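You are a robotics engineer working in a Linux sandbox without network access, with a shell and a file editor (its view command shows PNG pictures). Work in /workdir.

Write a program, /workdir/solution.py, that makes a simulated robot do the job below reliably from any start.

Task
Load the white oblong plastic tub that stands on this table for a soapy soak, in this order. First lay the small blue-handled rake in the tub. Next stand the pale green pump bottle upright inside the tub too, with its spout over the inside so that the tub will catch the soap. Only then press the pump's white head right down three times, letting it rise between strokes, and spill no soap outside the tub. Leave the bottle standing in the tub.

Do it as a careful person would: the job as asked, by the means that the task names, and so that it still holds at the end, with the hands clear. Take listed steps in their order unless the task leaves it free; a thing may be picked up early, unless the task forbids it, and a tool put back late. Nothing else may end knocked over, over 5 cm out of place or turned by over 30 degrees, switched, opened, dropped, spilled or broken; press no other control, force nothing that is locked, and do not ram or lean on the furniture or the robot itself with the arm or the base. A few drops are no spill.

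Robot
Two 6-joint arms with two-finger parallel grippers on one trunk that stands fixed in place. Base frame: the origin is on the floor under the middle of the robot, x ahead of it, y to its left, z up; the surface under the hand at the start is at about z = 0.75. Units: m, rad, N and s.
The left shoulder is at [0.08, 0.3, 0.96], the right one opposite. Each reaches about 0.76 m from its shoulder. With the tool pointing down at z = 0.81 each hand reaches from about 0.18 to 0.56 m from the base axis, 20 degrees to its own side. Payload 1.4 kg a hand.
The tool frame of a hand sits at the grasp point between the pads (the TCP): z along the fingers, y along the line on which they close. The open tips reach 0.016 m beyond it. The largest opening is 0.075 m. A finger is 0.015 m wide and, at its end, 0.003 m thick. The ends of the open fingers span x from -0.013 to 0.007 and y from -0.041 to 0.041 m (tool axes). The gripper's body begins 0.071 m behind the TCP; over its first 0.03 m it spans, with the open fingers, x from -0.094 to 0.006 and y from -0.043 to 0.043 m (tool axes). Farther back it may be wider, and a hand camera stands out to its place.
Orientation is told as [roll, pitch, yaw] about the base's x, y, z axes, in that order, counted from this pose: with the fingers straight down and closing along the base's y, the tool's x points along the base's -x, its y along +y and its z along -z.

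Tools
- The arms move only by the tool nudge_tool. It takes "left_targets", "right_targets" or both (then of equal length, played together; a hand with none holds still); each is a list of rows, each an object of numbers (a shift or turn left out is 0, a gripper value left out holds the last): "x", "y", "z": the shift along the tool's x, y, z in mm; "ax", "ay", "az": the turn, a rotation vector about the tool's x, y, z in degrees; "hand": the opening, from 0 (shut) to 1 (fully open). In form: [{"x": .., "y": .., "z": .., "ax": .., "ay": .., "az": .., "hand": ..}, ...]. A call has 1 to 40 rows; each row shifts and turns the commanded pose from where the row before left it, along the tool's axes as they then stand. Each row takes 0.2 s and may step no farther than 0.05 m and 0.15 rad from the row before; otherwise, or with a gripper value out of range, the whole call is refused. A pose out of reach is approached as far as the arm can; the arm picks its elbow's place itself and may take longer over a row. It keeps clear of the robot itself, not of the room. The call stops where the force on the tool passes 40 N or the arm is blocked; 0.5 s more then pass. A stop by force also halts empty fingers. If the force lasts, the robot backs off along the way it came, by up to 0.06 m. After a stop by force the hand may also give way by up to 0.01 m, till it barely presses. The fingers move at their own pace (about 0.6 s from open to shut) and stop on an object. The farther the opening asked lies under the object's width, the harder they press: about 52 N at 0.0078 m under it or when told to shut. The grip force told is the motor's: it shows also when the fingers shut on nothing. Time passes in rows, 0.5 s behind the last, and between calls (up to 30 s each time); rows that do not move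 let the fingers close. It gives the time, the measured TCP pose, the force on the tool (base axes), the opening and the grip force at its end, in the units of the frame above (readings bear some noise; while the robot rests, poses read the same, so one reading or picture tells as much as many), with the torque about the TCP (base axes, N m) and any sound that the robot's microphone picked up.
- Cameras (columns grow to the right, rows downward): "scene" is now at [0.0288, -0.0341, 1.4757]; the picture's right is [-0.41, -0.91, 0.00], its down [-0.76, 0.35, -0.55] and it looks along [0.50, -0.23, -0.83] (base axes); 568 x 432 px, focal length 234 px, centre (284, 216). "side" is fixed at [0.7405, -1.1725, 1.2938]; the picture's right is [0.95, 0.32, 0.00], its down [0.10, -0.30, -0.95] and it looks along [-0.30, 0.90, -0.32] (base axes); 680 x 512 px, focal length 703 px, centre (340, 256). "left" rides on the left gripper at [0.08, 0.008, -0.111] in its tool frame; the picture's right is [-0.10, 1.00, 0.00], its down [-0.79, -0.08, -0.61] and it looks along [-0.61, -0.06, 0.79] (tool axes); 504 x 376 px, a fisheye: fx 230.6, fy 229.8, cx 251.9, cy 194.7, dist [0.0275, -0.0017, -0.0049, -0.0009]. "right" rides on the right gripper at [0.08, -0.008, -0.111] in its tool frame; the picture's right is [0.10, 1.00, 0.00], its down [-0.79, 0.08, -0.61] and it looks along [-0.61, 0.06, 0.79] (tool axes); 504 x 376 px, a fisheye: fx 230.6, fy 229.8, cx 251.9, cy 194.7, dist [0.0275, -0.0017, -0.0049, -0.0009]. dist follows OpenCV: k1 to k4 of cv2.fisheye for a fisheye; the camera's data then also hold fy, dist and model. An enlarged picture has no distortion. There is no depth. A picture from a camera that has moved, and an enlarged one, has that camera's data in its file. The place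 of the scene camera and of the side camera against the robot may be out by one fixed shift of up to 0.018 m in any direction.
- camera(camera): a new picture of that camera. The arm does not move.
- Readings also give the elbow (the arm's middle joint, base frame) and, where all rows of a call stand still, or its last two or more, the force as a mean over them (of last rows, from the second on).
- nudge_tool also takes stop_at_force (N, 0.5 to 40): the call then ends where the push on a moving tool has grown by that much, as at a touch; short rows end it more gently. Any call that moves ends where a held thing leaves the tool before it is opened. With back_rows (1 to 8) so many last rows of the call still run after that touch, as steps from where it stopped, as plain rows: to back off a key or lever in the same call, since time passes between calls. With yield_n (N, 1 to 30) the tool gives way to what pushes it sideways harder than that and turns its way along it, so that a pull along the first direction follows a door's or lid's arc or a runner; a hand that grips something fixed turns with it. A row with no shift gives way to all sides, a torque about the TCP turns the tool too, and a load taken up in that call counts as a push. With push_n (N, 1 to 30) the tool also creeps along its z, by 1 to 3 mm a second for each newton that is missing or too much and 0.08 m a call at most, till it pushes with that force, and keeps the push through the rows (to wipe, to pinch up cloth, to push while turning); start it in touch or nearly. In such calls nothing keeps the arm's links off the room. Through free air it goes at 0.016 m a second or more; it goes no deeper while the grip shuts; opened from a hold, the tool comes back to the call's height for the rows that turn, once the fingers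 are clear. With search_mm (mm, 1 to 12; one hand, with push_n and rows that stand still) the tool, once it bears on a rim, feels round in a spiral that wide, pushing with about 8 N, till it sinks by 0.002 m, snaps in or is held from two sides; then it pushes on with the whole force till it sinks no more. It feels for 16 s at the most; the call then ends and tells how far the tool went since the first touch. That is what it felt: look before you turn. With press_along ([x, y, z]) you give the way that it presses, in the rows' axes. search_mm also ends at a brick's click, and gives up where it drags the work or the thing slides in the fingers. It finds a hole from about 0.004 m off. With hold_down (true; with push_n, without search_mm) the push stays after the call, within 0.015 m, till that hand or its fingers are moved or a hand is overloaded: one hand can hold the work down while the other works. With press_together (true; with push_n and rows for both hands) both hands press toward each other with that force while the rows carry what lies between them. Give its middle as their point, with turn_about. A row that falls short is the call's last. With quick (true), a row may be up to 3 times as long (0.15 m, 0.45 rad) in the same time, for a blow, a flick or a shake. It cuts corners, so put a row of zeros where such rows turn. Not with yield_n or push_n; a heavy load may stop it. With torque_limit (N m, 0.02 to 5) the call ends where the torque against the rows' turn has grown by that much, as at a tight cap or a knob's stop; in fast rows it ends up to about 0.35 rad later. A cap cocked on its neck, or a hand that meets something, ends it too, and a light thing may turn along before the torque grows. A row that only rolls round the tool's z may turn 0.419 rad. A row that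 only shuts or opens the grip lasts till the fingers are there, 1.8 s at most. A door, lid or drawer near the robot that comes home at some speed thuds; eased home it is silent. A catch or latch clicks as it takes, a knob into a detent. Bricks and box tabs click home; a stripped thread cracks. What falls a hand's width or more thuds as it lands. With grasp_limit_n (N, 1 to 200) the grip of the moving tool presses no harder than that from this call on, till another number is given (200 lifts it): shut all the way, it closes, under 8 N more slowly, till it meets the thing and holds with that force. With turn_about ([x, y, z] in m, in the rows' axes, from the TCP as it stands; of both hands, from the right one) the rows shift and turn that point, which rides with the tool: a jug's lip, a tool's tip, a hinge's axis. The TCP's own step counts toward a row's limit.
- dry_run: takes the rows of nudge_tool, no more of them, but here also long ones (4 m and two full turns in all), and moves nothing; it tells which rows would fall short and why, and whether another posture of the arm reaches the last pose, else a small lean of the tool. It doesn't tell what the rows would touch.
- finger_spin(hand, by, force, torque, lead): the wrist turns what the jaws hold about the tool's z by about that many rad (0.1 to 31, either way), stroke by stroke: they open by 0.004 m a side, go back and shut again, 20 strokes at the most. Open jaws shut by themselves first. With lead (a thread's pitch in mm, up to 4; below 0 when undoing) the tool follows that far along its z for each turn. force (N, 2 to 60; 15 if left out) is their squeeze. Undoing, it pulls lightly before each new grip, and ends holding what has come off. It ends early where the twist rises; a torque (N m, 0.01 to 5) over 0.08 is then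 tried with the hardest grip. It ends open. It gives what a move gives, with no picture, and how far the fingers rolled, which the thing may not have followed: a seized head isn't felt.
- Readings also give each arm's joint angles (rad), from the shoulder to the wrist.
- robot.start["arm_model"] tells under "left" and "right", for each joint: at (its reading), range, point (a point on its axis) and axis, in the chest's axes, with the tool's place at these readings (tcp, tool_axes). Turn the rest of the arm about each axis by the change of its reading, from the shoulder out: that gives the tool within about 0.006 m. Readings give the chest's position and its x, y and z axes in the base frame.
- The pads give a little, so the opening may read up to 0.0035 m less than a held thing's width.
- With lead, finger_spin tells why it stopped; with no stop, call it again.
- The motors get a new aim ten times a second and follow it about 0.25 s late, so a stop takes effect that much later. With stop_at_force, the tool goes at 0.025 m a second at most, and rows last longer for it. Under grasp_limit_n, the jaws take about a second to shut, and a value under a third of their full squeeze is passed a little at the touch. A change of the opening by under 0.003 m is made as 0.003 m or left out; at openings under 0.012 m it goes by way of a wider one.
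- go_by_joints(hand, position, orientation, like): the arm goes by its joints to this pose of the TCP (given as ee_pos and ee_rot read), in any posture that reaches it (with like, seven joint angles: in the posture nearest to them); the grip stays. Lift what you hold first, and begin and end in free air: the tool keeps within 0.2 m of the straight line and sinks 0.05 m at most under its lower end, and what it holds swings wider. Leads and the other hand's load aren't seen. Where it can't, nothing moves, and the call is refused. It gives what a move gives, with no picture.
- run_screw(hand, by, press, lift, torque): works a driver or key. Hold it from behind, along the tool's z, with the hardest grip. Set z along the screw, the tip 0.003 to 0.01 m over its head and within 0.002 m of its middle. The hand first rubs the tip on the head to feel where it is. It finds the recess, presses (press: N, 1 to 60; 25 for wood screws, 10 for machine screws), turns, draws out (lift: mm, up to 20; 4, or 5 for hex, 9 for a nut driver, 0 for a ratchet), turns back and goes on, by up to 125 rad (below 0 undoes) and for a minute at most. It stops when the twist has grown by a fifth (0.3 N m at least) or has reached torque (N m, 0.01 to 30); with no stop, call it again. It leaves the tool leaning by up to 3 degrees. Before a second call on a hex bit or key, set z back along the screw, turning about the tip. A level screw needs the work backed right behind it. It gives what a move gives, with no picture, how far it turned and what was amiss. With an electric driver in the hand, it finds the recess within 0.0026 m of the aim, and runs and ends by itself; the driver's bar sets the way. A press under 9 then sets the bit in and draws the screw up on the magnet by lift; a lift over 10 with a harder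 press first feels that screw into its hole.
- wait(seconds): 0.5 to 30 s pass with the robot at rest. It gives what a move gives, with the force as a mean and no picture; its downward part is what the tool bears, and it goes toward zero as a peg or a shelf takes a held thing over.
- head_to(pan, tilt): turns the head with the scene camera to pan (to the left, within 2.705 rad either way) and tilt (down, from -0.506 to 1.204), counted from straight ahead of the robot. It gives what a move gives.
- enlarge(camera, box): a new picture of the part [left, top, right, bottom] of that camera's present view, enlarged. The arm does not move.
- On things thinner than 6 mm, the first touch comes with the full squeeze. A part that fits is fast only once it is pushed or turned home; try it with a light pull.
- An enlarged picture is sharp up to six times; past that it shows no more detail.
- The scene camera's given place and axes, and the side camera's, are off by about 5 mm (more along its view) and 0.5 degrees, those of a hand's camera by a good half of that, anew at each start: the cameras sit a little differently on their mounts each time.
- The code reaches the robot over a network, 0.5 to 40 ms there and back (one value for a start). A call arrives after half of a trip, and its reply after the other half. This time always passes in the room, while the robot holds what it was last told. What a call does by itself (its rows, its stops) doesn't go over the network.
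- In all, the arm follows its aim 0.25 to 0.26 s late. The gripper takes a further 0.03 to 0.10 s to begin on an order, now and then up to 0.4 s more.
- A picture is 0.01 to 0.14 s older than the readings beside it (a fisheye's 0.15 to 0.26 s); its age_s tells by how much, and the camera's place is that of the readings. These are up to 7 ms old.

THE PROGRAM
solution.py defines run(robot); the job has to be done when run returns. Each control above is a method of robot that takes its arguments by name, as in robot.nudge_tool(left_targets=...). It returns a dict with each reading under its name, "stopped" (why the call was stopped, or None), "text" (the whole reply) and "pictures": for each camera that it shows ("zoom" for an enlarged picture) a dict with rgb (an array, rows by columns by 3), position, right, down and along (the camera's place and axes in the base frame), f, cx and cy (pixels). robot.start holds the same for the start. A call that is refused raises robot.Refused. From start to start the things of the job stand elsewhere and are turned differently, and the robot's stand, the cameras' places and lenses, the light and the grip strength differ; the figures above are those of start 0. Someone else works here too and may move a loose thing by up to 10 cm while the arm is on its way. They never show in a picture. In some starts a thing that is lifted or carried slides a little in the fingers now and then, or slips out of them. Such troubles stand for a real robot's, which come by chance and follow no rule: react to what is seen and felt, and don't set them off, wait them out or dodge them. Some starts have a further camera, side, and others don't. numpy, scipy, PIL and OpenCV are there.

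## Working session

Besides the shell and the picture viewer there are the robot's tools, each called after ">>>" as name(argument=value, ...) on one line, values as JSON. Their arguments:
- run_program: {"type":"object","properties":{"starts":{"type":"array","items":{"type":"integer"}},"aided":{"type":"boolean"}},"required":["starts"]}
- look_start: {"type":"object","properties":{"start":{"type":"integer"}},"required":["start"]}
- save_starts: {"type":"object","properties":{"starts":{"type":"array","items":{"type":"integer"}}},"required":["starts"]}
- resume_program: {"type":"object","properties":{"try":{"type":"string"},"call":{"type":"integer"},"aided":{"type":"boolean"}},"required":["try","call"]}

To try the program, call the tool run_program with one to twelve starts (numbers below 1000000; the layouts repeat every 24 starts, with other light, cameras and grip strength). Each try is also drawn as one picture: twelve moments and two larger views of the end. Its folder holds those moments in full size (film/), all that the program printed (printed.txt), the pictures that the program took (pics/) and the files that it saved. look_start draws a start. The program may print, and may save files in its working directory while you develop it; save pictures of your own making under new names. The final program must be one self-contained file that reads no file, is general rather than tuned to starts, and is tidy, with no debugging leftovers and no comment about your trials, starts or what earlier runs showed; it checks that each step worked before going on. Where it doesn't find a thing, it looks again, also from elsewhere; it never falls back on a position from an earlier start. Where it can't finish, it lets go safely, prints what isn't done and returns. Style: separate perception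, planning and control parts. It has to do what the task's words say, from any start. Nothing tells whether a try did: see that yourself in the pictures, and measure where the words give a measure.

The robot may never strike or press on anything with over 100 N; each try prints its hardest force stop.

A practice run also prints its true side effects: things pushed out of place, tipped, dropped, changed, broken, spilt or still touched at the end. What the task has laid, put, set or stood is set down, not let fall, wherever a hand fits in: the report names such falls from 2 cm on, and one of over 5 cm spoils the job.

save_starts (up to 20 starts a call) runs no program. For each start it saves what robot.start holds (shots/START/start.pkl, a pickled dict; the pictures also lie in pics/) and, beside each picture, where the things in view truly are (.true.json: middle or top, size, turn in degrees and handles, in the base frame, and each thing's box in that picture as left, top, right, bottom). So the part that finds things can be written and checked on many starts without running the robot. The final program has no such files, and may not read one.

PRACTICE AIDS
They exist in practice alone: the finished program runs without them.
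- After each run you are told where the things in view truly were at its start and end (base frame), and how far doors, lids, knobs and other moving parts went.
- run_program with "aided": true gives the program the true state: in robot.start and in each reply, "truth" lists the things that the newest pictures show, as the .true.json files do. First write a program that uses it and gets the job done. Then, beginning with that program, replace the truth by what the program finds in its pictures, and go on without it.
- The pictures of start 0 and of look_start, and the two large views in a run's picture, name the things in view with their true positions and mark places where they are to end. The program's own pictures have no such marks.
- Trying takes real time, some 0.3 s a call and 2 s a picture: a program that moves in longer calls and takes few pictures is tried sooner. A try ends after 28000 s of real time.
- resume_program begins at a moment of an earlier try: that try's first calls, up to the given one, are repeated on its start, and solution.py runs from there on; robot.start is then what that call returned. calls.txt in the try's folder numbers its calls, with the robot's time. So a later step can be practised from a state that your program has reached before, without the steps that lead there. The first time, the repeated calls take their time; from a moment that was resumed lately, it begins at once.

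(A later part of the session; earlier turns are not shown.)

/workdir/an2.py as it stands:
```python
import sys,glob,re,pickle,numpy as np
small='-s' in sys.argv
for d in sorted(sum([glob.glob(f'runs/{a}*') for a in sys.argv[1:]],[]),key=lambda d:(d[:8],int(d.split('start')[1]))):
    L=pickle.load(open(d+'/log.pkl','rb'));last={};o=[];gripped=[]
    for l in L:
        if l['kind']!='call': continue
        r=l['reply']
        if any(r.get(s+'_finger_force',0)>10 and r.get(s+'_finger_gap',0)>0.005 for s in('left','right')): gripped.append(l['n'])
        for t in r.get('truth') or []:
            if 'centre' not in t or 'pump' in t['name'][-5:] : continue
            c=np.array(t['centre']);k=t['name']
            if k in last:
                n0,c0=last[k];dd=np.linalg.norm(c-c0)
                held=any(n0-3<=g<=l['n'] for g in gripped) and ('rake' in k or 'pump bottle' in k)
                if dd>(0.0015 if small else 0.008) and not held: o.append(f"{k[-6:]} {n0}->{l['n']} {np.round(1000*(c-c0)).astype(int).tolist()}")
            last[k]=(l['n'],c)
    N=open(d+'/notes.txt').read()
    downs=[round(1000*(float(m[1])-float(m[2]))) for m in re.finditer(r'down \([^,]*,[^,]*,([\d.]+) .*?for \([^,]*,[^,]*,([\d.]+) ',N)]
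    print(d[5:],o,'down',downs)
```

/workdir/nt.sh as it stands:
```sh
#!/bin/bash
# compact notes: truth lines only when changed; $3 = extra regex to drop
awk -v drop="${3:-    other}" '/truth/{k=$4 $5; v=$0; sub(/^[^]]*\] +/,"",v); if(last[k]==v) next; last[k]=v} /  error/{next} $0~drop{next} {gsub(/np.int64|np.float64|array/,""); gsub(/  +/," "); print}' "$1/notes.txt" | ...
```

>>> run_program(starts=[18,19,20,21,22,23,25,26,27,28,30,31], aided=true)

```text
start 18: the program ran to its end; ended at 253 s after 204 calls; force stops 0; side effects: none; picture: runs/011_start18/film.png
truly, at the start (base frame, m): brush-cleaning rake middle [0.345, 0.174, 0.757], turned 105.0 degrees; soaking tub top [0.412, -0.158, 0.753], turned 27.0 degrees; refill pump bottle middle [0.417, 0.028, 0.813], turned 35.0 degrees; refill bottle's pump middle [0.423, 0.019, 0.909], slid to -0.0 (shut 0.0, open 0.013); soaking tub middle [0.412, -0.158, 0.787], turned 27.0 degrees; sponge middle [0.55, 0.4, 0.766]; old toothbrush middle [0.56, 0.165, 0.758], turned -10.0 degrees; lilac hairbrush middle [0.606, 0.31, 0.764], turned 3.0 degrees; top left table drawer middle [0.406, 0.436, 0.619], slid to 0.0 (shut 0.0, open 0.344); top right table drawer middle [0.406, -0.444, 0.619], slid to 0.0 (shut 0.0, open 0.344); mint hairbrush middle [0.676, -0.348, 0.764], turned 6.0 degrees; plastic cup middle [0.705, 0.4, 0.8], turned -90.0 degrees; flat hair tangle middle [0.717, -0.345, 0.782]; pink hairbrush middle [0.679, -0.468, 0.764], turned -5.0 degrees; round hair tangle middle [0.756, -0.338, 0.782]; hair dryer plug middle [0.578, 0.625, 0.791], turned -90.0 degrees
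truly, at the end (base frame, m): brush-cleaning rake middle [0.44, -0.144, 0.761], turned 27.0 degrees; soaking tub top [0.412, -0.158, 0.753], turned 27.0 degrees; refill pump bottle middle [0.338, -0.197, 0.817], turned 117.0 degrees; refill bottle's pump middle [0.348, -0.192, 0.913], slid to -0.0 (shut 0.0, open 0.013); sponge middle [0.55, 0.4, 0.766]; hair dryer plug middle [0.578, 0.625, 0.791], turned -90.0 degrees; top right table drawer middle [0.406, -0.444, 0.619], slid to 0.0 (shut 0.0, open 0.344); top left table drawer middle [0.406, 0.436, 0.619], slid to 0.0 (shut 0.0, open 0.344); soaking tub middle [0.412, -0.158, 0.787], turned 27.0 degrees; spray bottle trigger middle [0.703, 0.645, 0.975], turned to -0.0 degrees (shut 0.0, open 20.0)
truly, parts that move: refill bottle's pump slides from 0 (shut) to 13 (open) mm: -0 at the start, -0 to 13 on the way, -0 at the end; top left table drawer slides from 0 (shut) to 344 (open) mm: 0 at the start, 0 to 0 on the way, 0 at the end; top right table drawer slides from 0 (shut) to 344 (open) mm: 0 at the start, 0 to 0 on the way, 0 at the end; spray bottle trigger turns from 0 (shut) to 20 (open) degrees: -0 at the start, -0 to -0 on the way, -0 at the end; centre table drawer slides from 0 (shut) to 344 (open) mm: 0 at the start, 0 to 0 on the way, 0 at the end; middle left table drawer slides from 0 (shut) to 344 (open) mm: 0 at the start, 0 to 0 on the way, 0 at the end; table cupboard door turns from 0 (shut) to 105 (open) degrees: 0 at the start, 0 to 0 on the way, 0 at the end; middle right table drawer slides from 0 (shut) to 344 (open) mm: 0 at the start, 0 to 0 on the way, 0 at the end
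Done: rake and bottle are in the tub, and the pump was pressed three times.

start 19: the program ran to its end; ended at 166 s after 129 calls; force stops 0; side effects: none; picture: runs/011_start19/film.png
truly, at the start (base frame, m): brush-cleaning rake middle [0.351, 0.122, 0.757], turned -22.0 degrees; soaking tub top [0.461, -0.145, 0.753], turned 179.0 degrees; refill pump bottle middle [0.495, 0.03, 0.813], turned -4.0 degrees; refill bottle's pump middle [0.494, 0.019, 0.909], slid to -0.0 (shut 0.0, open 0.013); soaking tub middle [0.461, -0.145, 0.787], turned 179.0 degrees; sponge middle [0.6, 0.4, 0.766]; old toothbrush middle [0.61, 0.165, 0.758], turned -10.0 degrees; lilac hairbrush middle [0.656, 0.31, 0.764], turned 3.0 degrees; top left table drawer middle [0.456, 0.436, 0.619], slid to 0.0 (shut 0.0, open 0.344); top right table drawer middle [0.456, -0.444, 0.619], slid to 0.0 (shut 0.0, open 0.344); mint hairbrush middle [0.726, -0.348, 0.764], turned 6.0 degrees; plastic cup middle [0.755, 0.4, 0.8], turned -90.0 degrees; centre table drawer middle [0.456, -0.005, 0.618], slid to 0.0 (shut 0.0, open 0.344); pink hairbrush middle [0.729, -0.468, 0.764], turned -5.0 degrees; hair dryer plug middle [0.628, 0.625, 0.791], turned -90.0 degrees; round hair tangle middle [0.806, -0.338, 0.782]
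truly, at the end (base frame, m): brush-cleaning rake middle [0.506, -0.152, 0.761], turned -2.0 degrees; soaking tub top [0.461, -0.15, 0.753], turned 178.0 degrees; refill pump bottle middle [0.39, -0.137, 0.817], turned 65.0 degrees; refill bottle's pump middle [0.4, -0.142, 0.913], slid to -0.0 (shut 0.0, open 0.013); top right table drawer middle [0.456, -0.444, 0.619], slid to 0.0 (shut 0.0, open 0.344); sponge middle [0.6, 0.4, 0.766]; hair dryer plug middle [0.628, 0.625, 0.791], turned -90.0 degrees; top left table drawer middle [0.456, 0.436, 0.619], slid to 0.0 (shut 0.0, open 0.344); soaking tub middle [0.461, -0.15, 0.787], turned 178.0 degrees
truly, parts that move: refill bottle's pump slides from 0 (shut) to 13 (open) mm: -0 at the start, -0 to 13 on the way, -0 at the end; top left table drawer slides from 0 (shut) to 344 (open) mm: 0 at the start, 0 to 0 on the way, 0 at the end; top right table drawer slides from 0 (shut) to 344 (open) mm: 0 at the start, 0 to 0 on the way, 0 at the end; centre table drawer slides from 0 (shut) to 344 (open) mm: 0 at the start, 0 to 0 on the way, 0 at the end
Done: rake and bottle are in the tub, and the pump was pressed three times.

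start 20: the program ran to its end; ended at 253 s after 209 calls; force stops 0; side effects: none; picture: runs/011_start20/film.png
truly, at the start (base frame, m): brush-cleaning rake middle [0.433, 0.248, 0.757], turned -18.0 degrees; soaking tub top [0.435, -0.117, 0.753], turned -158.0 degrees; refill pump bottle middle [0.402, 0.141, 0.813], turned -117.0 degrees; refill bottle's pump middle [0.392, 0.146, 0.909], slid to -0.0 (shut 0.0, open 0.013); soaking tub middle [0.435, -0.117, 0.787], turned -158.0 degrees; old toothbrush middle [0.61, 0.215, 0.758], turned -10.0 degrees; sponge middle [0.6, 0.45, 0.766]; top right table drawer middle [0.456, -0.394, 0.619], slid to 0.0 (shut 0.0, open 0.344); lilac hairbrush middle [0.656, 0.36, 0.764], turned 3.0 degrees; top left table drawer middle [0.456, 0.486, 0.619], slid to 0.0 (shut 0.0, open 0.344); mint hairbrush middle [0.726, -0.298, 0.764], turned 6.0 degrees; centre table drawer middle [0.456, 0.045, 0.618], slid to 0.0 (shut 0.0, open 0.344); flat hair tangle middle [0.767, -0.295, 0.782]; pink hairbrush middle [0.729, -0.418, 0.764], turned -5.0 degrees; plastic cup middle [0.755, 0.45, 0.8], turned -90.0 degrees; long hair tangle middle [0.774, -0.417, 0.782]
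truly, at the end (base frame, m): brush-cleaning rake middle [0.478, -0.101, 0.761], turned 22.0 degrees; soaking tub top [0.435, -0.117, 0.753], turned -158.0 degrees; refill pump bottle middle [0.369, -0.146, 0.817], turned 112.0 degrees; refill bottle's pump middle [0.379, -0.141, 0.913], slid to -0.0 (shut 0.0, open 0.013); sponge middle [0.6, 0.45, 0.766]; top left table drawer middle [0.456, 0.486, 0.619], slid to 0.0 (shut 0.0, open 0.344); hair dryer plug middle [0.628, 0.675, 0.791], turned -90.0 degrees; top right table drawer middle [0.456, -0.394, 0.619], slid to 0.0 (shut 0.0, open 0.344)
truly, parts that move: refill bottle's pump slides from 0 (shut) to 13 (open) mm: -0 at the start, -0 to 13 on the way, -0 at the end; top right table drawer slides from 0 (shut) to 344 (open) mm: 0 at the start, 0 to 0 on the way, 0 at the end; top left table drawer slides from 0 (shut) to 344 (open) mm: 0 at the start, 0 to 0 on the way, 0 at the end; centre table drawer slides from 0 (shut) to 344 (open) mm: 0 at the start, 0 to 0 on the way, 0 at the end; middle left table drawer slides from 0 (shut) to 344 (open) mm: 0 at the start, 0 to 0 on the way, 0 at the end; table cupboard door turns from 0 (shut) to 105 (open) degrees: 0 at the start, 0 to 0 on the way, 0 at the end; middle right table drawer slides from 0 (shut) to 344 (open) mm: 0 at the start, 0 to 0 on the way, 0 at the end
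Done: rake and bottle are in the tub, and the pump was pressed three times.

start 21: the program ran to its end; ended at 216 s after 170 calls; force stops 0; side effects: none; picture: runs/011_start21/film.png
truly, at the start (base frame, m): brush-cleaning rake middle [0.312, 0.169, 0.757], turned -96.0 degrees; soaking tub top [0.442, -0.122, 0.753], turned 142.0 degrees; refill pump bottle middle [0.401, 0.089, 0.813], turned 95.0 degrees; refill bottle's pump middle [0.412, 0.09, 0.909], slid to -0.0 (shut 0.0, open 0.013); soaking tub middle [0.442, -0.122, 0.787], turned 142.0 degrees; old toothbrush middle [0.61, 0.215, 0.758], turned -10.0 degrees; sponge middle [0.6, 0.45, 0.766]; top right table drawer middle [0.456, -0.394, 0.619], slid to 0.0 (shut 0.0, open 0.344); lilac hairbrush middle [0.656, 0.36, 0.764], turned 3.0 degrees; top left table drawer middle [0.456, 0.486, 0.619], slid to 0.0 (shut 0.0, open 0.344); mint hairbrush middle [0.726, -0.298, 0.764], turned 6.0 degrees; centre table drawer middle [0.456, 0.045, 0.618], slid to 0.0 (shut 0.0, open 0.344); flat hair tangle middle [0.767, -0.295, 0.782]; pink hairbrush middle [0.729, -0.418, 0.764], turned -5.0 degrees; plastic cup middle [0.755, 0.45, 0.8], turned -90.0 degrees; long hair tangle middle [0.774, -0.417, 0.782]
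truly, at the end (base frame, m): brush-cleaning rake middle [0.408, -0.097, 0.761], turned -38.0 degrees; soaking tub top [0.442, -0.122, 0.753], turned 142.0 degrees; refill pump bottle middle [0.491, -0.175, 0.817], turned -128.0 degrees; refill bottle's pump middle [0.482, -0.168, 0.913], slid to -0.0 (shut 0.0, open 0.013); sponge middle [0.6, 0.45, 0.766]; top left table drawer middle [0.456, 0.486, 0.619], slid to 0.0 (shut 0.0, open 0.344); top right table drawer middle [0.456, -0.394, 0.619], slid to 0.0 (shut 0.0, open 0.344); hair dryer plug middle [0.628, 0.675, 0.791], turned -90.0 degrees
truly, parts that move: refill bottle's pump slides from 0 (shut) to 13 (open) mm: -0 at the start, -0 to 13 on the way, -0 at the end; top right table drawer slides from 0 (shut) to 344 (open) mm: 0 at the start, 0 to 0 on the way, 0 at the end; top left table drawer slides from 0 (shut) to 344 (open) mm: 0 at the start, 0 to 0 on the way, 0 at the end; centre table drawer slides from 0 (shut) to 344 (open) mm: 0 at the start, 0 to 0 on the way, 0 at the end; middle right table drawer slides from 0 (shut) to 344 (open) mm: 0 at the start, 0 to 0 on the way, 0 at the end
Done: rake and bottle are in the tub, and the pump was pressed three times.

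start 22: the program ran to its end; ended at 260 s after 201 calls; force stops 0; side effects: none; picture: runs/011_start22/film.png
truly, at the start (base frame, m): brush-cleaning rake middle [0.343, 0.275, 0.757], turned 91.0 degrees; soaking tub top [0.466, -0.088, 0.753], turned -1.0 degrees; refill pump bottle middle [0.503, 0.099, 0.813], turned -22.0 degrees; refill bottle's pump middle [0.499, 0.089, 0.909], slid to -0.0 (shut 0.0, open 0.013); soaking tub middle [0.466, -0.088, 0.787], turned -1.0 degrees; old toothbrush middle [0.61, 0.215, 0.758], turned -10.0 degrees; sponge middle [0.6, 0.45, 0.766]; top right table drawer middle [0.456, -0.394, 0.619], slid to 0.0 (shut 0.0, open 0.344); lilac hairbrush middle [0.656, 0.36, 0.764], turned 3.0 degrees; top left table drawer middle [0.456, 0.486, 0.619], slid to 0.0 (shut 0.0, open 0.344); mint hairbrush middle [0.726, -0.298, 0.764], turned 6.0 degrees; centre table drawer middle [0.456, 0.045, 0.618], slid to 0.0 (shut 0.0, open 0.344); flat hair tangle middle [0.767, -0.295, 0.782]; pink hairbrush middle [0.729, -0.418, 0.764], turned -5.0 degrees; plastic cup middle [0.755, 0.45, 0.8], turned -90.0 degrees; long hair tangle middle [0.774, -0.417, 0.782]
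truly, at the end (base frame, m): brush-cleaning rake middle [0.511, -0.09, 0.761], turned -1.0 degrees; refill pump bottle middle [0.394, -0.086, 0.817], turned 89.0 degrees; refill bottle's pump middle [0.405, -0.086, 0.913], slid to -0.0 (shut 0.0, open 0.013); sponge middle [0.6, 0.45, 0.766]; top left table drawer middle [0.456, 0.486, 0.619], slid to 0.0 (shut 0.0, open 0.344); top right table drawer middle [0.456, -0.394, 0.619], slid to 0.0 (shut 0.0, open 0.344); hair dryer plug middle [0.628, 0.675, 0.791], turned -90.0 degrees
truly, parts that move: refill bottle's pump slides from 0 (shut) to 13 (open) mm: -0 at the start, -0 to 13 on the way, -0 at the end; top right table drawer slides from 0 (shut) to 344 (open) mm: 0 at the start, 0 to 0 on the way, 0 at the end; top left table drawer slides from 0 (shut) to 344 (open) mm: 0 at the start, 0 to 0 on the way, 0 at the end; centre table drawer slides from 0 (shut) to 344 (open) mm: 0 at the start, 0 to 0 on the way, 0 at the end; middle left table drawer slides from 0 (shut) to 344 (open) mm: 0 at the start, 0 to 0 on the way, 0 at the end; table cupboard door turns from 0 (shut) to 105 (open) degrees: 0 at the start, 0 to 0 on the way, 0 at the end
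Done: rake and bottle are in the tub, and the pump was pressed three times.

start 23: the program ran to its end; ended at 743 s after 555 calls; force stops 0; side effects: none; picture: runs/011_start23/film.png
truly, at the start (base frame, m): brush-cleaning rake middle [0.44, 0.26, 0.757], turned 2.0 degrees; soaking tub top [0.436, -0.067, 0.753], turned -1.0 degrees; refill pump bottle middle [0.433, 0.119, 0.813], turned 118.0 degrees; refill bottle's pump middle [0.443, 0.124, 0.909], slid to -0.0 (shut 0.0, open 0.013); sponge middle [0.6, 0.4, 0.766]; soaking tub middle [0.436, -0.067, 0.787], turned -1.0 degrees; old toothbrush middle [0.61, 0.165, 0.758], turned -10.0 degrees; lilac hairbrush middle [0.656, 0.31, 0.764], turned 3.0 degrees; top left table drawer middle [0.456, 0.436, 0.619], slid to 0.0 (shut 0.0, open 0.344); top right table drawer middle [0.456, -0.444, 0.619], slid to 0.0 (shut 0.0, open 0.344); mint hairbrush middle [0.726, -0.348, 0.764], turned 6.0 degrees; plastic cup middle [0.755, 0.4, 0.8], turned -90.0 degrees; flat hair tangle middle [0.767, -0.345, 0.782]; centre table drawer middle [0.456, -0.005, 0.618], slid to 0.0 (shut 0.0, open 0.344); pink hairbrush middle [0.729, -0.468, 0.764], turned -5.0 degrees; hair dryer plug middle [0.628, 0.625, 0.791], turned -90.0 degrees
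truly, at the end (base frame, m): brush-cleaning rake middle [0.375, -0.055, 0.761], turned -3.0 degrees; soaking tub top [0.437, -0.067, 0.753], turned -1.0 degrees; refill pump bottle middle [0.469, -0.08, 0.817], turned -81.0 degrees; refill bottle's pump middle [0.458, -0.082, 0.913], slid to -0.0 (shut 0.0, open 0.013); top right table drawer middle [0.456, -0.444, 0.619], slid to 0.0 (shut 0.0, open 0.344); hair dryer plug middle [0.628, 0.625, 0.791], turned -90.0 degrees; sponge middle [0.6, 0.4, 0.766]; top left table drawer middle [0.456, 0.436, 0.619], slid to 0.0 (shut 0.0, open 0.344)
truly, parts that move: refill bottle's pump slides from 0 (shut) to 13 (open) mm: -0 at the start, -0 to 13 on the way, -0 at the end; top left table drawer slides from 0 (shut) to 344 (open) mm: 0 at the start, 0 to 0 on the way, 0 at the end; top right table drawer slides from 0 (shut) to 344 (open) mm: 0 at the start, 0 to 0 on the way, 0 at the end; centre table drawer slides from 0 (shut) to 344 (open) mm: 0 at the start, 0 to 0 on the way, 0 at the end; middle left table drawer slides from 0 (shut) to 344 (open) mm: 0 at the start, 0 to 0 on the way, 0 at the end
Looking again: the fingers have missed the pump.
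Looking again: the fingers have missed the pump.
Looking again: the right arm was stopped: stopped in row 6 (right hand): the arm was blocked (hand on something outside); the commanded pose is now the measured one.
Looking again: the fingers have missed the pump.
Looking again: the fingers have missed the pump.
Looking again: the right arm was stopped: stopped in row 6 (right hand): the arm was blocked (hand on something outside); the commanded pose is now the measured one.
Looking again: the bottle is not where it was.
Looking again: the bottle is not where it was.
Looking again: the bottle is not where it was.
Looking again: the fingers have missed the pump.
Looking again: the fingers have missed the pump.
Looking again: the right arm was stopped: stopped in row 6 (right hand): the arm was blocked (hand on something outside); the commanded pose is now the measured one.
Looking again: the right arm was stopped: stopped in row 6 (right hand): the arm was blocked (hand on something outside); the commanded pose is now the measured one.
Looking again: the fingers have missed the pump.
Looking again: the right arm was stopped: stopped in row 1 (right hand): the arm was blocked (hand on something outside); the commanded pose is now the measured one.
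Looking again: the fingers have missed the pump.
Looking again: the fingers have missed the pump.
Looking again: the fingers have missed the pump.
Looking again: the fingers have missed the pump.
Looking again: the fingers have missed the pump.
Looking again: the fingers have missed the pump.
Stopped: too much has gone amiss. Not done: press the pump (0 of 3 strokes made).

start 25: the program ran to its end; ended at 210 s after 169 calls; force stops 0; side effects: none; picture: runs/011_start25/film.png
truly, at the start (base frame, m): brush-cleaning rake middle [0.366, 0.2, 0.757], turned -24.0 degrees; soaking tub top [0.442, -0.165, 0.753], turned -124.0 degrees; refill pump bottle middle [0.489, 0.057, 0.813], turned 173.0 degrees; refill bottle's pump middle [0.49, 0.068, 0.909], slid to -0.0 (shut 0.0, open 0.013); soaking tub middle [0.442, -0.165, 0.787], turned -124.0 degrees; sponge middle [0.6, 0.4, 0.766]; old toothbrush middle [0.61, 0.165, 0.758], turned -10.0 degrees; lilac hairbrush middle [0.656, 0.31, 0.764], turned 3.0 degrees; top left table drawer middle [0.456, 0.436, 0.619], slid to 0.0 (shut 0.0, open 0.344); top right table drawer middle [0.456, -0.444, 0.619], slid to 0.0 (shut 0.0, open 0.344); mint hairbrush middle [0.726, -0.348, 0.764], turned 6.0 degrees; plastic cup middle [0.755, 0.4, 0.8], turned -90.0 degrees; centre table drawer middle [0.456, -0.005, 0.618], slid to 0.0 (shut 0.0, open 0.344); pink hairbrush middle [0.729, -0.468, 0.764], turned -5.0 degrees; hair dryer plug middle [0.628, 0.625, 0.791], turned -90.0 degrees; round hair tangle middle [0.806, -0.338, 0.782]
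truly, at the end (base frame, m): brush-cleaning rake middle [0.467, -0.128, 0.761], turned 54.0 degrees; soaking tub top [0.446, -0.168, 0.753], turned -124.0 degrees; refill pump bottle middle [0.412, -0.223, 0.817], turned 146.0 degrees; refill bottle's pump middle [0.419, -0.214, 0.913], slid to -0.0 (shut 0.0, open 0.013); top right table drawer middle [0.456, -0.444, 0.619], slid to 0.0 (shut 0.0, open 0.344); sponge middle [0.6, 0.4, 0.766]; top left table drawer middle [0.456, 0.436, 0.619], slid to 0.0 (shut 0.0, open 0.344); hair dryer plug middle [0.628, 0.625, 0.791], turned -90.0 degrees; soaking tub middle [0.446, -0.168, 0.787], turned -124.0 degrees
truly, parts that move: refill bottle's pump slides from 0 (shut) to 13 (open) mm: -0 at the start, -0 to 13 on the way, -0 at the end; top left table drawer slides from 0 (shut) to 344 (open) mm: 0 at the start, 0 to 0 on the way, 0 at the end; top right table drawer slides from 0 (shut) to 344 (open) mm: 0 at the start, 0 to 0 on the way, 0 at the end; centre table drawer slides from 0 (shut) to 344 (open) mm: 0 at the start, 0 to 0 on the way, 0 at the end; middle left table drawer slides from 0 (shut) to 344 (open) mm: 0 at the start, 0 to 0 on the way, 0 at the end; table cupboard door turns from 0 (shut) to 105 (open) degrees: 0 at the start, 0 to 0 on the way, 0 at the end; middle right table drawer slides from 0 (shut) to 344 (open) mm: 0 at the start, 0 to 0 on the way, 0 at the end
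Done: rake and bottle are in the tub, and the pump was pressed three times.

start 26: the program ran to its end; ended at 216 s after 171 calls; force stops 0; side effects: none; picture: runs/011_start26/film.png
truly, at the start (base frame, m): brush-cleaning rake middle [0.421, 0.188, 0.757], turned -179.0 degrees; soaking tub top [0.466, -0.207, 0.753], turned -116.0 degrees; refill pump bottle middle [0.444, 0.052, 0.813], turned 166.0 degrees; refill bottle's pump middle [0.447, 0.063, 0.909], slid to -0.0 (shut 0.0, open 0.013); soaking tub middle [0.466, -0.207, 0.787], turned -116.0 degrees; sponge middle [0.6, 0.4, 0.766]; old toothbrush middle [0.61, 0.165, 0.758], turned -10.0 degrees; lilac hairbrush middle [0.656, 0.31, 0.764], turned 3.0 degrees; top left table drawer middle [0.456, 0.436, 0.619], slid to 0.0 (shut 0.0, open 0.344); top right table drawer middle [0.456, -0.444, 0.619], slid to 0.0 (shut 0.0, open 0.344); mint hairbrush middle [0.726, -0.348, 0.764], turned 6.0 degrees; plastic cup middle [0.755, 0.4, 0.8], turned -90.0 degrees; flat hair tangle middle [0.767, -0.345, 0.782]; centre table drawer middle [0.456, -0.005, 0.618], slid to 0.0 (shut 0.0, open 0.344); pink hairbrush middle [0.729, -0.468, 0.764], turned -5.0 degrees; hair dryer plug middle [0.628, 0.625, 0.791], turned -90.0 degrees
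truly, at the end (base frame, m): brush-cleaning rake middle [0.488, -0.168, 0.761], turned 64.0 degrees; soaking tub top [0.466, -0.207, 0.753], turned -116.0 degrees; refill pump bottle middle [0.435, -0.272, 0.817], turned 153.0 degrees; refill bottle's pump middle [0.44, -0.263, 0.913], slid to -0.0 (shut 0.0, open 0.013); sponge middle [0.6, 0.4, 0.766]; top right table drawer middle [0.456, -0.444, 0.619], slid to 0.0 (shut 0.0, open 0.344); top left table drawer middle [0.456, 0.436, 0.619], slid to 0.0 (shut 0.0, open 0.344); hair dryer plug middle [0.628, 0.625, 0.791], turned -90.0 degrees; soaking tub middle [0.466, -0.207, 0.787], turned -116.0 degrees
truly, parts that move: refill bottle's pump slides from 0 (shut) to 13 (open) mm: -0 at the start, -0 to 13 on the way, -0 at the end; top left table drawer slides from 0 (shut) to 344 (open) mm: 0 at the start, 0 to 0 on the way, 0 at the end; top right table drawer slides from 0 (shut) to 344 (open) mm: 0 at the start, 0 to 0 on the way, 0 at the end; centre table drawer slides from 0 (shut) to 344 (open) mm: 0 at the start, 0 to 0 on the way, 0 at the end; middle left table drawer slides from 0 (shut) to 344 (open) mm: 0 at the start, 0 to 0 on the way, 0 at the end; table cupboard door turns from 0 (shut) to 105 (open) degrees: 0 at the start, 0 to 0 on the way, 0 at the end; middle right table drawer slides from 0 (shut) to 344 (open) mm: 0 at the start, 0 to 0 on the way, 0 at the end
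Done: rake and bottle are in the tub, and the pump was pressed three times.

start 27: the program ran to its end; ended at 217 s after 166 calls; force stops 0; side effects: none; picture: runs/011_start27/film.png
truly, at the start (base frame, m): brush-cleaning rake middle [0.399, 0.31, 0.757], turned 151.0 degrees; soaking tub top [0.437, -0.144, 0.753], turned -22.0 degrees; refill pump bottle middle [0.451, 0.112, 0.813], turned -172.0 degrees; refill bottle's pump middle [0.45, 0.123, 0.909], slid to -0.0 (shut 0.0, open 0.013); soaking tub middle [0.437, -0.144, 0.787], turned -22.0 degrees; old toothbrush middle [0.61, 0.215, 0.758], turned -10.0 degrees; sponge middle [0.6, 0.45, 0.766]; top right table drawer middle [0.456, -0.394, 0.619], slid to 0.0 (shut 0.0, open 0.344); lilac hairbrush middle [0.656, 0.36, 0.764], turned 3.0 degrees; top left table drawer middle [0.456, 0.486, 0.619], slid to 0.0 (shut 0.0, open 0.344); mint hairbrush middle [0.726, -0.298, 0.764], turned 6.0 degrees; centre table drawer middle [0.456, 0.045, 0.618], slid to 0.0 (shut 0.0, open 0.344); flat hair tangle middle [0.767, -0.295, 0.782]; pink hairbrush middle [0.729, -0.418, 0.764], turned -5.0 degrees; plastic cup middle [0.755, 0.45, 0.8], turned -90.0 degrees; long hair tangle middle [0.774, -0.417, 0.782]
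truly, at the end (base frame, m): brush-cleaning rake middle [0.478, -0.16, 0.761], turned -22.0 degrees; refill pump bottle middle [0.374, -0.117, 0.817], turned 69.0 degrees; refill bottle's pump middle [0.385, -0.121, 0.913], slid to -0.0 (shut 0.0, open 0.013); sponge middle [0.6, 0.45, 0.766]; top left table drawer middle [0.456, 0.486, 0.619], slid to 0.0 (shut 0.0, open 0.344); top right table drawer middle [0.456, -0.394, 0.619], slid to 0.0 (shut 0.0, open 0.344); hair dryer plug middle [0.628, 0.675, 0.791], turned -90.0 degrees
truly, parts that move: refill bottle's pump slides from 0 (shut) to 13 (open) mm: -0 at the start, -0 to 13 on the way, -0 at the end; top right table drawer slides from 0 (shut) to 344 (open) mm: 0 at the start, 0 to 0 on the way, 0 at the end; top left table drawer slides from 0 (shut) to 344 (open) mm: 0 at the start, 0 to 0 on the way, 0 at the end; centre table drawer slides from 0 (shut) to 344 (open) mm: 0 at the start, 0 to 0 on the way, 0 at the end; middle left table drawer slides from 0 (shut) to 344 (open) mm: 0 at the start, 0 to 0 on the way, 0 at the end; table cupboard door turns from 0 (shut) to 105 (open) degrees: 0 at the start, 0 to 0 on the way, 0 at the end; middle right table drawer slides from 0 (shut) to 344 (open) mm: 0 at the start, 0 to 0 on the way, 0 at the end
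Done: rake and bottle are in the tub, and the pump was pressed three times.

start 28: the program ran to its end; ended at 214 s after 174 calls; force stops 0; side effects: none; picture: runs/011_start28/film.png
truly, at the start (base frame, m): brush-cleaning rake middle [0.357, 0.262, 0.757], turned 5.0 degrees; soaking tub top [0.441, -0.205, 0.753], turned -178.0 degrees; refill pump bottle middle [0.465, 0.052, 0.813], turned 172.0 degrees; refill bottle's pump middle [0.467, 0.063, 0.909], slid to -0.0 (shut 0.0, open 0.013); soaking tub middle [0.441, -0.205, 0.787], turned -178.0 degrees; old toothbrush middle [0.61, 0.215, 0.758], turned -10.0 degrees; sponge middle [0.6, 0.45, 0.766]; top right table drawer middle [0.456, -0.394, 0.619], slid to 0.0 (shut 0.0, open 0.344); lilac hairbrush middle [0.656, 0.36, 0.764], turned 3.0 degrees; top left table drawer middle [0.456, 0.486, 0.619], slid to 0.0 (shut 0.0, open 0.344); mint hairbrush middle [0.726, -0.298, 0.764], turned 6.0 degrees; centre table drawer middle [0.456, 0.045, 0.618], slid to 0.0 (shut 0.0, open 0.344); flat hair tangle middle [0.767, -0.295, 0.782]; pink hairbrush middle [0.729, -0.418, 0.764], turned -5.0 degrees; plastic cup middle [0.755, 0.45, 0.8], turned -90.0 degrees; long hair tangle middle [0.774, -0.417, 0.782]
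truly, at the end (base frame, m): brush-cleaning rake middle [0.473, -0.201, 0.761], turned 3.0 degrees; soaking tub top [0.441, -0.2, 0.753], turned -177.0 degrees; refill pump bottle middle [0.362, -0.202, 0.817], turned 92.0 degrees; refill bottle's pump middle [0.373, -0.201, 0.913], slid to -0.0 (shut 0.0, open 0.013); sponge middle [0.6, 0.45, 0.766]; top left table drawer middle [0.456, 0.486, 0.619], slid to 0.0 (shut 0.0, open 0.344); top right table drawer middle [0.456, -0.394, 0.619], slid to 0.0 (shut 0.0, open 0.344); soaking tub middle [0.441, -0.2, 0.787], turned -177.0 degrees; hair dryer plug middle [0.628, 0.675, 0.791], turned -90.0 degrees
truly, parts that move: refill bottle's pump slides from 0 (shut) to 13 (open) mm: -0 at the start, -0 to 13 on the way, -0 at the end; top right table drawer slides from 0 (shut) to 344 (open) mm: 0 at the start, 0 to 0 on the way, 0 at the end; top left table drawer slides from 0 (shut) to 344 (open) mm: 0 at the start, 0 to 0 on the way, 0 at the end; centre table drawer slides from 0 (shut) to 344 (open) mm: 0 at the start, 0 to 0 on the way, 0 at the end; middle left table drawer slides from 0 (shut) to 344 (open) mm: 0 at the start, 0 to 0 on the way, 0 at the end; table cupboard door turns from 0 (shut) to 105 (open) degrees: 0 at the start, 0 to 0 on the way, 0 at the end; middle right table drawer slides from 0 (shut) to 344 (open) mm: 0 at the start, 0 to 0 on the way, 0 at the end
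Done: rake and bottle are in the tub, and the pump was pressed three times.

start 30: the program ran to its end; ended at 261 s after 210 calls; force stops 0; side effects: none; picture: runs/011_start30/film.png
truly, at the start (base frame, m): brush-cleaning rake middle [0.469, 0.31, 0.757], turned 68.0 degrees; soaking tub top [0.483, -0.128, 0.753], turned -145.0 degrees; refill pump bottle middle [0.47, 0.155, 0.813], turned -1.0 degrees; refill bottle's pump middle [0.47, 0.144, 0.909], slid to -0.0 (shut 0.0, open 0.013); soaking tub middle [0.483, -0.128, 0.787], turned -145.0 degrees; old toothbrush middle [0.66, 0.215, 0.758], turned -10.0 degrees; top right table drawer middle [0.506, -0.394, 0.619], slid to 0.0 (shut 0.0, open 0.344); sponge middle [0.65, 0.45, 0.766]; top left table drawer middle [0.506, 0.486, 0.619], slid to 0.0 (shut 0.0, open 0.344); lilac hairbrush middle [0.706, 0.36, 0.764], turned 3.0 degrees; centre table drawer middle [0.506, 0.045, 0.618], slid to 0.0 (shut 0.0, open 0.344); mint hairbrush middle [0.776, -0.298, 0.764], turned 6.0 degrees; pink hairbrush middle [0.779, -0.418, 0.764], turned -5.0 degrees; flat hair tangle middle [0.817, -0.295, 0.782]; plastic cup middle [0.805, 0.45, 0.8], turned -90.0 degrees
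truly, at the end (base frame, m): brush-cleaning rake middle [0.511, -0.107, 0.761], turned 47.0 degrees; soaking tub top [0.483, -0.128, 0.753], turned -145.0 degrees; refill pump bottle middle [0.409, -0.167, 0.817], turned 125.0 degrees; refill bottle's pump middle [0.418, -0.161, 0.913], slid to -0.0 (shut 0.0, open 0.013); top left table drawer middle [0.506, 0.486, 0.619], slid to 0.0 (shut 0.0, open 0.344); sponge middle [0.65, 0.45, 0.766]; top right table drawer middle [0.506, -0.394, 0.619], slid to 0.0 (shut 0.0, open 0.344)
truly, parts that move: refill bottle's pump slides from 0 (shut) to 13 (open) mm: -0 at the start, -0 to 13 on the way, -0 at the end; top right table drawer slides from 0 (shut) to 344 (open) mm: 0 at the start, 0 to 0 on the way, 0 at the end; top left table drawer slides from 0 (shut) to 344 (open) mm: 0 at the start, 0 to 0 on the way, 0 at the end; centre table drawer slides from 0 (shut) to 344 (open) mm: 0 at the start, 0 to 0 on the way, 0 at the end; middle left table drawer slides from 0 (shut) to 344 (open) mm: 0 at the start, 0 to 0 on the way, 0 at the end; table cupboard door turns from 0 (shut) to 105 (open) degrees: 0 at the start, 0 to 0 on the way, 0 at the end; middle right table drawer slides from 0 (shut) to 344 (open) mm: 0 at the start, 0 to 0 on the way, 0 at the end
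Done: rake and bottle are in the tub, and the pump was pressed three times.

start 31: the program ran to its end; ended at 259 s after 208 calls; force stops 0; side effects: none; picture: runs/011_start31/film.png
truly, at the start (base frame, m): brush-cleaning rake middle [0.402, 0.214, 0.757], turned -49.0 degrees; soaking tub top [0.495, -0.188, 0.753], turned 7.0 degrees; refill pump bottle middle [0.485, 0.032, 0.813], turned -150.0 degrees; refill bottle's pump middle [0.479, 0.042, 0.909], slid to -0.0 (shut 0.0, open 0.013); soaking tub middle [0.495, -0.188, 0.787], turned 7.0 degrees; sponge middle [0.65, 0.4, 0.766]; old toothbrush middle [0.66, 0.165, 0.758], turned -10.0 degrees; top left table drawer middle [0.506, 0.436, 0.619], slid to 0.0 (shut 0.0, open 0.344); top right table drawer middle [0.506, -0.444, 0.619], slid to 0.0 (shut 0.0, open 0.344); lilac hairbrush middle [0.706, 0.31, 0.764], turned 3.0 degrees; centre table drawer middle [0.506, -0.005, 0.618], slid to 0.0 (shut 0.0, open 0.344); mint hairbrush middle [0.776, -0.348, 0.764], turned 6.0 degrees; plastic cup middle [0.805, 0.4, 0.8], turned -90.0 degrees; hair dryer plug middle [0.678, 0.625, 0.791], turned -90.0 degrees; pink hairbrush middle [0.779, -0.468, 0.764], turned -5.0 degrees
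truly, at the end (base frame, m): brush-cleaning rake middle [0.538, -0.183, 0.761], turned 8.0 degrees; soaking tub top [0.495, -0.188, 0.753], turned 8.0 degrees; refill pump bottle middle [0.424, -0.198, 0.817], turned 98.0 degrees; refill bottle's pump middle [0.435, -0.196, 0.913], slid to -0.0 (shut 0.0, open 0.013); top right table drawer middle [0.506, -0.444, 0.619], slid to 0.0 (shut 0.0, open 0.344); top left table drawer middle [0.506, 0.436, 0.619], slid to 0.0 (shut 0.0, open 0.344); soaking tub middle [0.495, -0.188, 0.787], turned 8.0 degrees
truly, parts that move: refill bottle's pump slides from 0 (shut) to 13 (open) mm: -0 at the start, -0 to 13 on the way, -0 at the end; top left table drawer slides from 0 (shut) to 344 (open) mm: 0 at the start, 0 to 0 on the way, 0 at the end; top right table drawer slides from 0 (shut) to 344 (open) mm: 0 at the start, 0 to 0 on the way, 0 at the end; centre table drawer slides from 0 (shut) to 344 (open) mm: 0 at the start, 0 to 0 on the way, 0 at the end; middle left table drawer slides from 0 (shut) to 344 (open) mm: 0 at the start, 0 to 0 on the way, 0 at the end; table cupboard door turns from 0 (shut) to 105 (open) degrees: 0 at the start, 0 to 0 on the way, 0 at the end; middle right table drawer slides from 0 (shut) to 344 (open) mm: 0 at the start, 0 to 0 on the way, 0 at the end
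Done: rake and bottle are in the tub, and the pump was pressed three times.
```

```bash
cd /workdir && python an.py 011 | grep -v -E '^ +\[' | cut -c1-230; python an2.py -s 011 | cut -c1-200 | grep -v start23; ./nt.sh runs/011_start23 170 'other|sink|way|risen' | grep -n '' | awk -F: '/press 14/&&!f{f=$1} {a[NR]=$0} END{for(i=f-12;i<f+34;i++)print a[i]}'
```

```text
011_start18 rL10 rR0 bL10 bR10 | unloc 1 / 35 | minshare {'r': 0.88, 't': 0.99, 'b': 0.93} held 0.9 maxshift 7 | press 6 [-5.0, -1.0, -13.0] pump ['0.013', '0.013', '0.013'] | sought 0 resync 0 t [204 250.6]
011_start19 rR10 bL35 | unloc 0 / 22 | minshare {'r': 0.92, 't': 0.93, 'b': 0.89} held 0.97 maxshift 5 | press 6 [-3.0, -1.0, -14.0] pump ['0.013', '0.013', '0.013'] | sought 0 resync 0 t [129 163.8]
011_start20 rL0 rR10 bL10 bR10 | unloc 1 / 36 | minshare {'r': 0.91, 't': 0.94, 'b': 0.98} held 0.97 maxshift 5 | press 6 [-2.0, -1.0, -11.0] pump ['0.013', '0.013', '0.013'] | sought 1 resync 0 t [209 251.2]
011_start21 rL20 bR28 bR20 | unloc 0 / 30 | minshare {'r': 0.9, 't': 0.92, 'b': 0.69} held 0.95 maxshift 4 | press 6 [-3.0, -1.0, -12.0] pump ['0.013', '0.013', '0.013'] | sought 0 resync 0 t [170 213.8]
011_start22 rL0 rR10 bL28 bR20 | unloc 0 / 34 | minshare {'r': 0.91, 't': 0.9, 'b': 0.87} held 0.97 maxshift 5 | press 6 [-3.0, -2.0, -16.0] pump ['0.013', '0.013', '0.013'] | sought 0 resync 0 t [201 258.2]
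011_start23 rL10 bL10 bR28 | unloc 0 / 87 | minshare {'r': 0.93, 't': 0.93, 'b': 0.47} held 0.89 maxshift 4 | press 62 [-4.0, -1.0, -20.0] pump ['0.013', '0.013', '0.013', '0.013', '0.013', '0.013', '0.013', '0.013', '0.013', '0.0
011_start25 rL0 rR10 bR35 | unloc 0 / 28 | minshare {'r': 0.92, 't': 0.94, 'b': 0.8} held 0.95 maxshift 4 | press 6 [-2.0, -1.0, -13.0] pump ['0.013', '0.013', '0.013'] | sought 1 resync 0 t [169 208.2]
011_start26 rL0 rR10 bR28 | unloc 1 / 30 | minshare {'r': 0.9, 't': 0.86, 'b': 0.87} held 0.95 maxshift 5 | press 6 [-4.0, -0.0, -16.0] pump ['0.013', '0.013', '0.013'] | sought 0 resync 0 t [171 213.7]
011_start27 rL0 rR10 bR35 | unloc 1 / 29 | minshare {'r': 0.94, 't': 1.0, 'b': 0.89} held 0.99 maxshift 7 | press 6 [-2.0, -1.0, -13.0] pump ['0.013', '0.013', '0.013'] | sought 0 resync 0 t [166 214.7]
011_start28 rL0 rR0 bR35 | unloc 0 / 29 | minshare {'r': 0.93, 't': 0.97, 'b': 0.91} held 0.95 maxshift 6 | press 6 [-1.0, 0.0, -8.0] pump ['0.013', '0.013', '0.013'] | sought 1 resync 1 t [174 211.8]
011_start30 rL0 rR10 bL20 bR20 | unloc 0 / 35 | minshare {'r': 0.97, 't': 0.79, 'b': 0.82} held 0.96 maxshift 5 | press 6 [-3.0, 0.0, -14.0] pump ['0.013', '0.013', '0.013'] | sought 0 resync 0 t [210 258.7]
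011_start31 rL0 rR10 bL20 bR20 | unloc 0 / 35 | minshare {'r': 0.92, 't': 0.84, 'b': 0.94} held 0.97 maxshift 5 | press 8 [-6.0, -1.0, -19.0] pump ['0.013', '0.013', '0.013'] | sought 0 resync 0 t [208 257.0]
011_start18 [] down [-5, -5, -2, -1]
011_start19 ['ng tub 44->45 [0, -5, 0]'] down [-3, -1]
011_start20 [] down [-4, -5, -1, -1]
011_start21 [] down [-4, 3, -1]
011_start22 [] down [-4, -5, -1, -2]
011_start25 ['ng tub 78->79 [4, -3, 0]'] down [-3, 4, -1]
011_start26 [] down [-5, -4, 0]
011_start27 [] down [-1, -4, -1]
011_start28 ['ng tub 85->86 [-1, 4, 0]'] down [-4, -4, 1]
011_start30 [] down [-2, -3, -2, -2]
011_start31 [] down [-3, -5, 1, -2]
75:[113 144.9] look right True ((156), 175) tool (0.4952,-0.0850,0.9255 y-179.9 t152.0)
76:[113 144.9] held ('(0.4987,-0.0856,0.8015 y179.6 t0.5)', (1.0), 91, ([ 0.2, -0.3, 0.3, -0.1, -0.1, 0.1])) gap 0.0313
77:[121 155.0] down (0.5044,-0.0844,0.7529 y179.6 t1.1) for (0.4992,-0.0864,0.7540 y179.7 t0.0) [-0.7 0.3 -1.5]
78:[124 158.1] truth bottle [0.501, -0.08, 0.817] -91.0 0 [0.754, 0.881]
79:[124 158.1] look right True ((198), 227) tool (0.4649,-0.0868,0.9407 y-179.2 t152.9)
80:[124 158.1] refit bottle (0.5026,-0.0858,0.7540 y177.5 t0.0) 0.96 73 [-1.8 -1.4 0. ]
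81:[132 164.1] survey {'tub': '(0.4362,-0.0727,0.7500 y-0.4 t0.0)', 'rake': '(0.3625,-0.0595,0.7540 y-1.4 t0.0)', 'bottle': '(0.5009,-0.0853,0.7540 y176.4 t0.0)'} missing []
82:[135 171.6] look right True ((183), 215) tool (0.4711,-0.1672,0.9845 y-164.4 t159.5)
83:[137 173.7] look right True ((150), 180) tool (0.5036,-0.0885,0.9735 y-154.5 t158.0)
84:[137 173.7] refit bottle (0.5028,-0.0855,0.7540 y177.9 t0.0) 0.85 40 [ 1.9 -0.3 0. ]
85:[141 177.2] look right True ((162), 180) tool (0.5024,-0.0859,0.9511 y-153.8 t158.5)
86:[141 177.2] refit bottle (0.5029,-0.0855,0.7540 y177.7 t0.0) 0.86 43 [ 0. -0. 0.]
87:[142 182.8] press 14.0 [ -4.9 -2.3 -16.7] [-1. -0.4 15.7]
88:[143 184.7] press 19.0 [ -4.7 -2.4 -18.7] [-2.6 -1.7 21.1]
89:[144 186.7] press 24.0 [ -6.2 -2.6 -27.2] [-4.9 -2.9 26.1]
90:[145 186.7] truth pump 0.013
91:[146 189.7] UPSET the fingers have missed the pump
92:[154 195.1] survey {'tub': '(0.4363,-0.0727,0.7500 y-0.4 t0.0)', 'rake': '(0.3626,-0.0595,0.7540 y-1.4 t0.0)', 'bottle': '(0.5015,-0.0852,0.7540 y177.8 t0.0)'} missing []
93:[157 202.2] look right True ((185), 216) tool (0.4708,-0.1687,0.9840 y-163.1 t158.8)
94:[159 204.2] look right True ((154), 181) tool (0.5026,-0.0892,0.9740 y-154.3 t158.2)
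95:[159 204.2] refit bottle (0.5033,-0.0852,0.7540 y177.4 t0.0) 0.84 38 [1.9 0. 0. ]
96:[161 205.9] look right True ((156), 175) tool (0.5046,-0.0881,0.9533 y-154.4 t158.4)
97:[161 205.9] refit bottle (0.5035,-0.0857,0.7540 y177.4 t0.0) 0.87 45 [ 0.1 -0.5 0. ]
98:[162 210.9] press 14.0 [ -3.3 -3.1 -16.1] [-3.7 -2.9 14.4]
99:[163 212.9] press 19.0 [ -2.7 -3.5 -18.2] [-3.2 -1.8 21.3]
100:[164 214.8] press 24.0 [ -4.3 -3.9 -26.8] [-3.1 -0.9 26.7]
101:[165 214.8] truth g rake [0.384, -0.054, 0.761] -1.0 0 [0.754, 0.768]
102:[165 214.8] truth bottle [0.502, -0.08, 0.817] -91.0 0 [0.754, 0.881]
103:[166 217.8] UPSET the fingers have missed the pump
104:[174 223.2] survey {'tub': '(0.4364,-0.0727,0.7500 y-0.4 t0.0)', 'rake': '(0.3627,-0.0594,0.7540 y-1.4 t0.0)', 'bottle': '(0.5016,-0.0851,0.7540 y176.5 t0.0)'} missing []
105:[177 230.5] look right True ((183), 220) tool (0.4704,-0.1680,0.9833 y-163.1 t159.1)
106:[179 232.6] look right True ((154), 171) tool (0.5050,-0.0885,0.9741 y-154.4 t158.1)
107:[179 232.6] refit bottle (0.5036,-0.0857,0.7540 y177.2 t0.0) 0.85 40 [ 2. -0.7 0. ]
108:[181 234.2] look right True ((163), 181) tool (0.5046,-0.0872,0.9528 y-154.5 t158.9)
109:[181 234.2] refit bottle (0.5035,-0.0854,0.7540 y177.5 t0.0) 0.86 44 [-0.1 0.3 0. ]
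110:[182 239.4] press 14.0 [ -1.4 -2.4 -16.2] [-1.4 -0.4 14.7]
111:[183 241.4] press 19.0 [ -1.9 -2.5 -18.5] [-2.6 -2.3 20.9]
112:[184 243.3] press 24.0 [ -3. -2.9 -26.6] [-3.5 -1.2 26.2]
113:[185 244.9] STOPPED stopped in row 6 (right hand): the arm was blocked (hand on something outside); the commanded pose is now the measured one time_s: 244.9
114:left_ee_pos: [0.2811, 0.5293, 0.9826]
115:left_ee_rot: [0.003, -0.213, 0.81]
116:left_wrist_force: [0.2, 0.0, 0.0]
117:left_torque: [-0.03, 0.0, 0.02]
118:left_finger_gap: 0.0653
119:left_finger_force: 0.1
120:left_joint angles: [-0.801, 0.147, 0.0, 1.642, 1.14, 1.576, 0.007]
```

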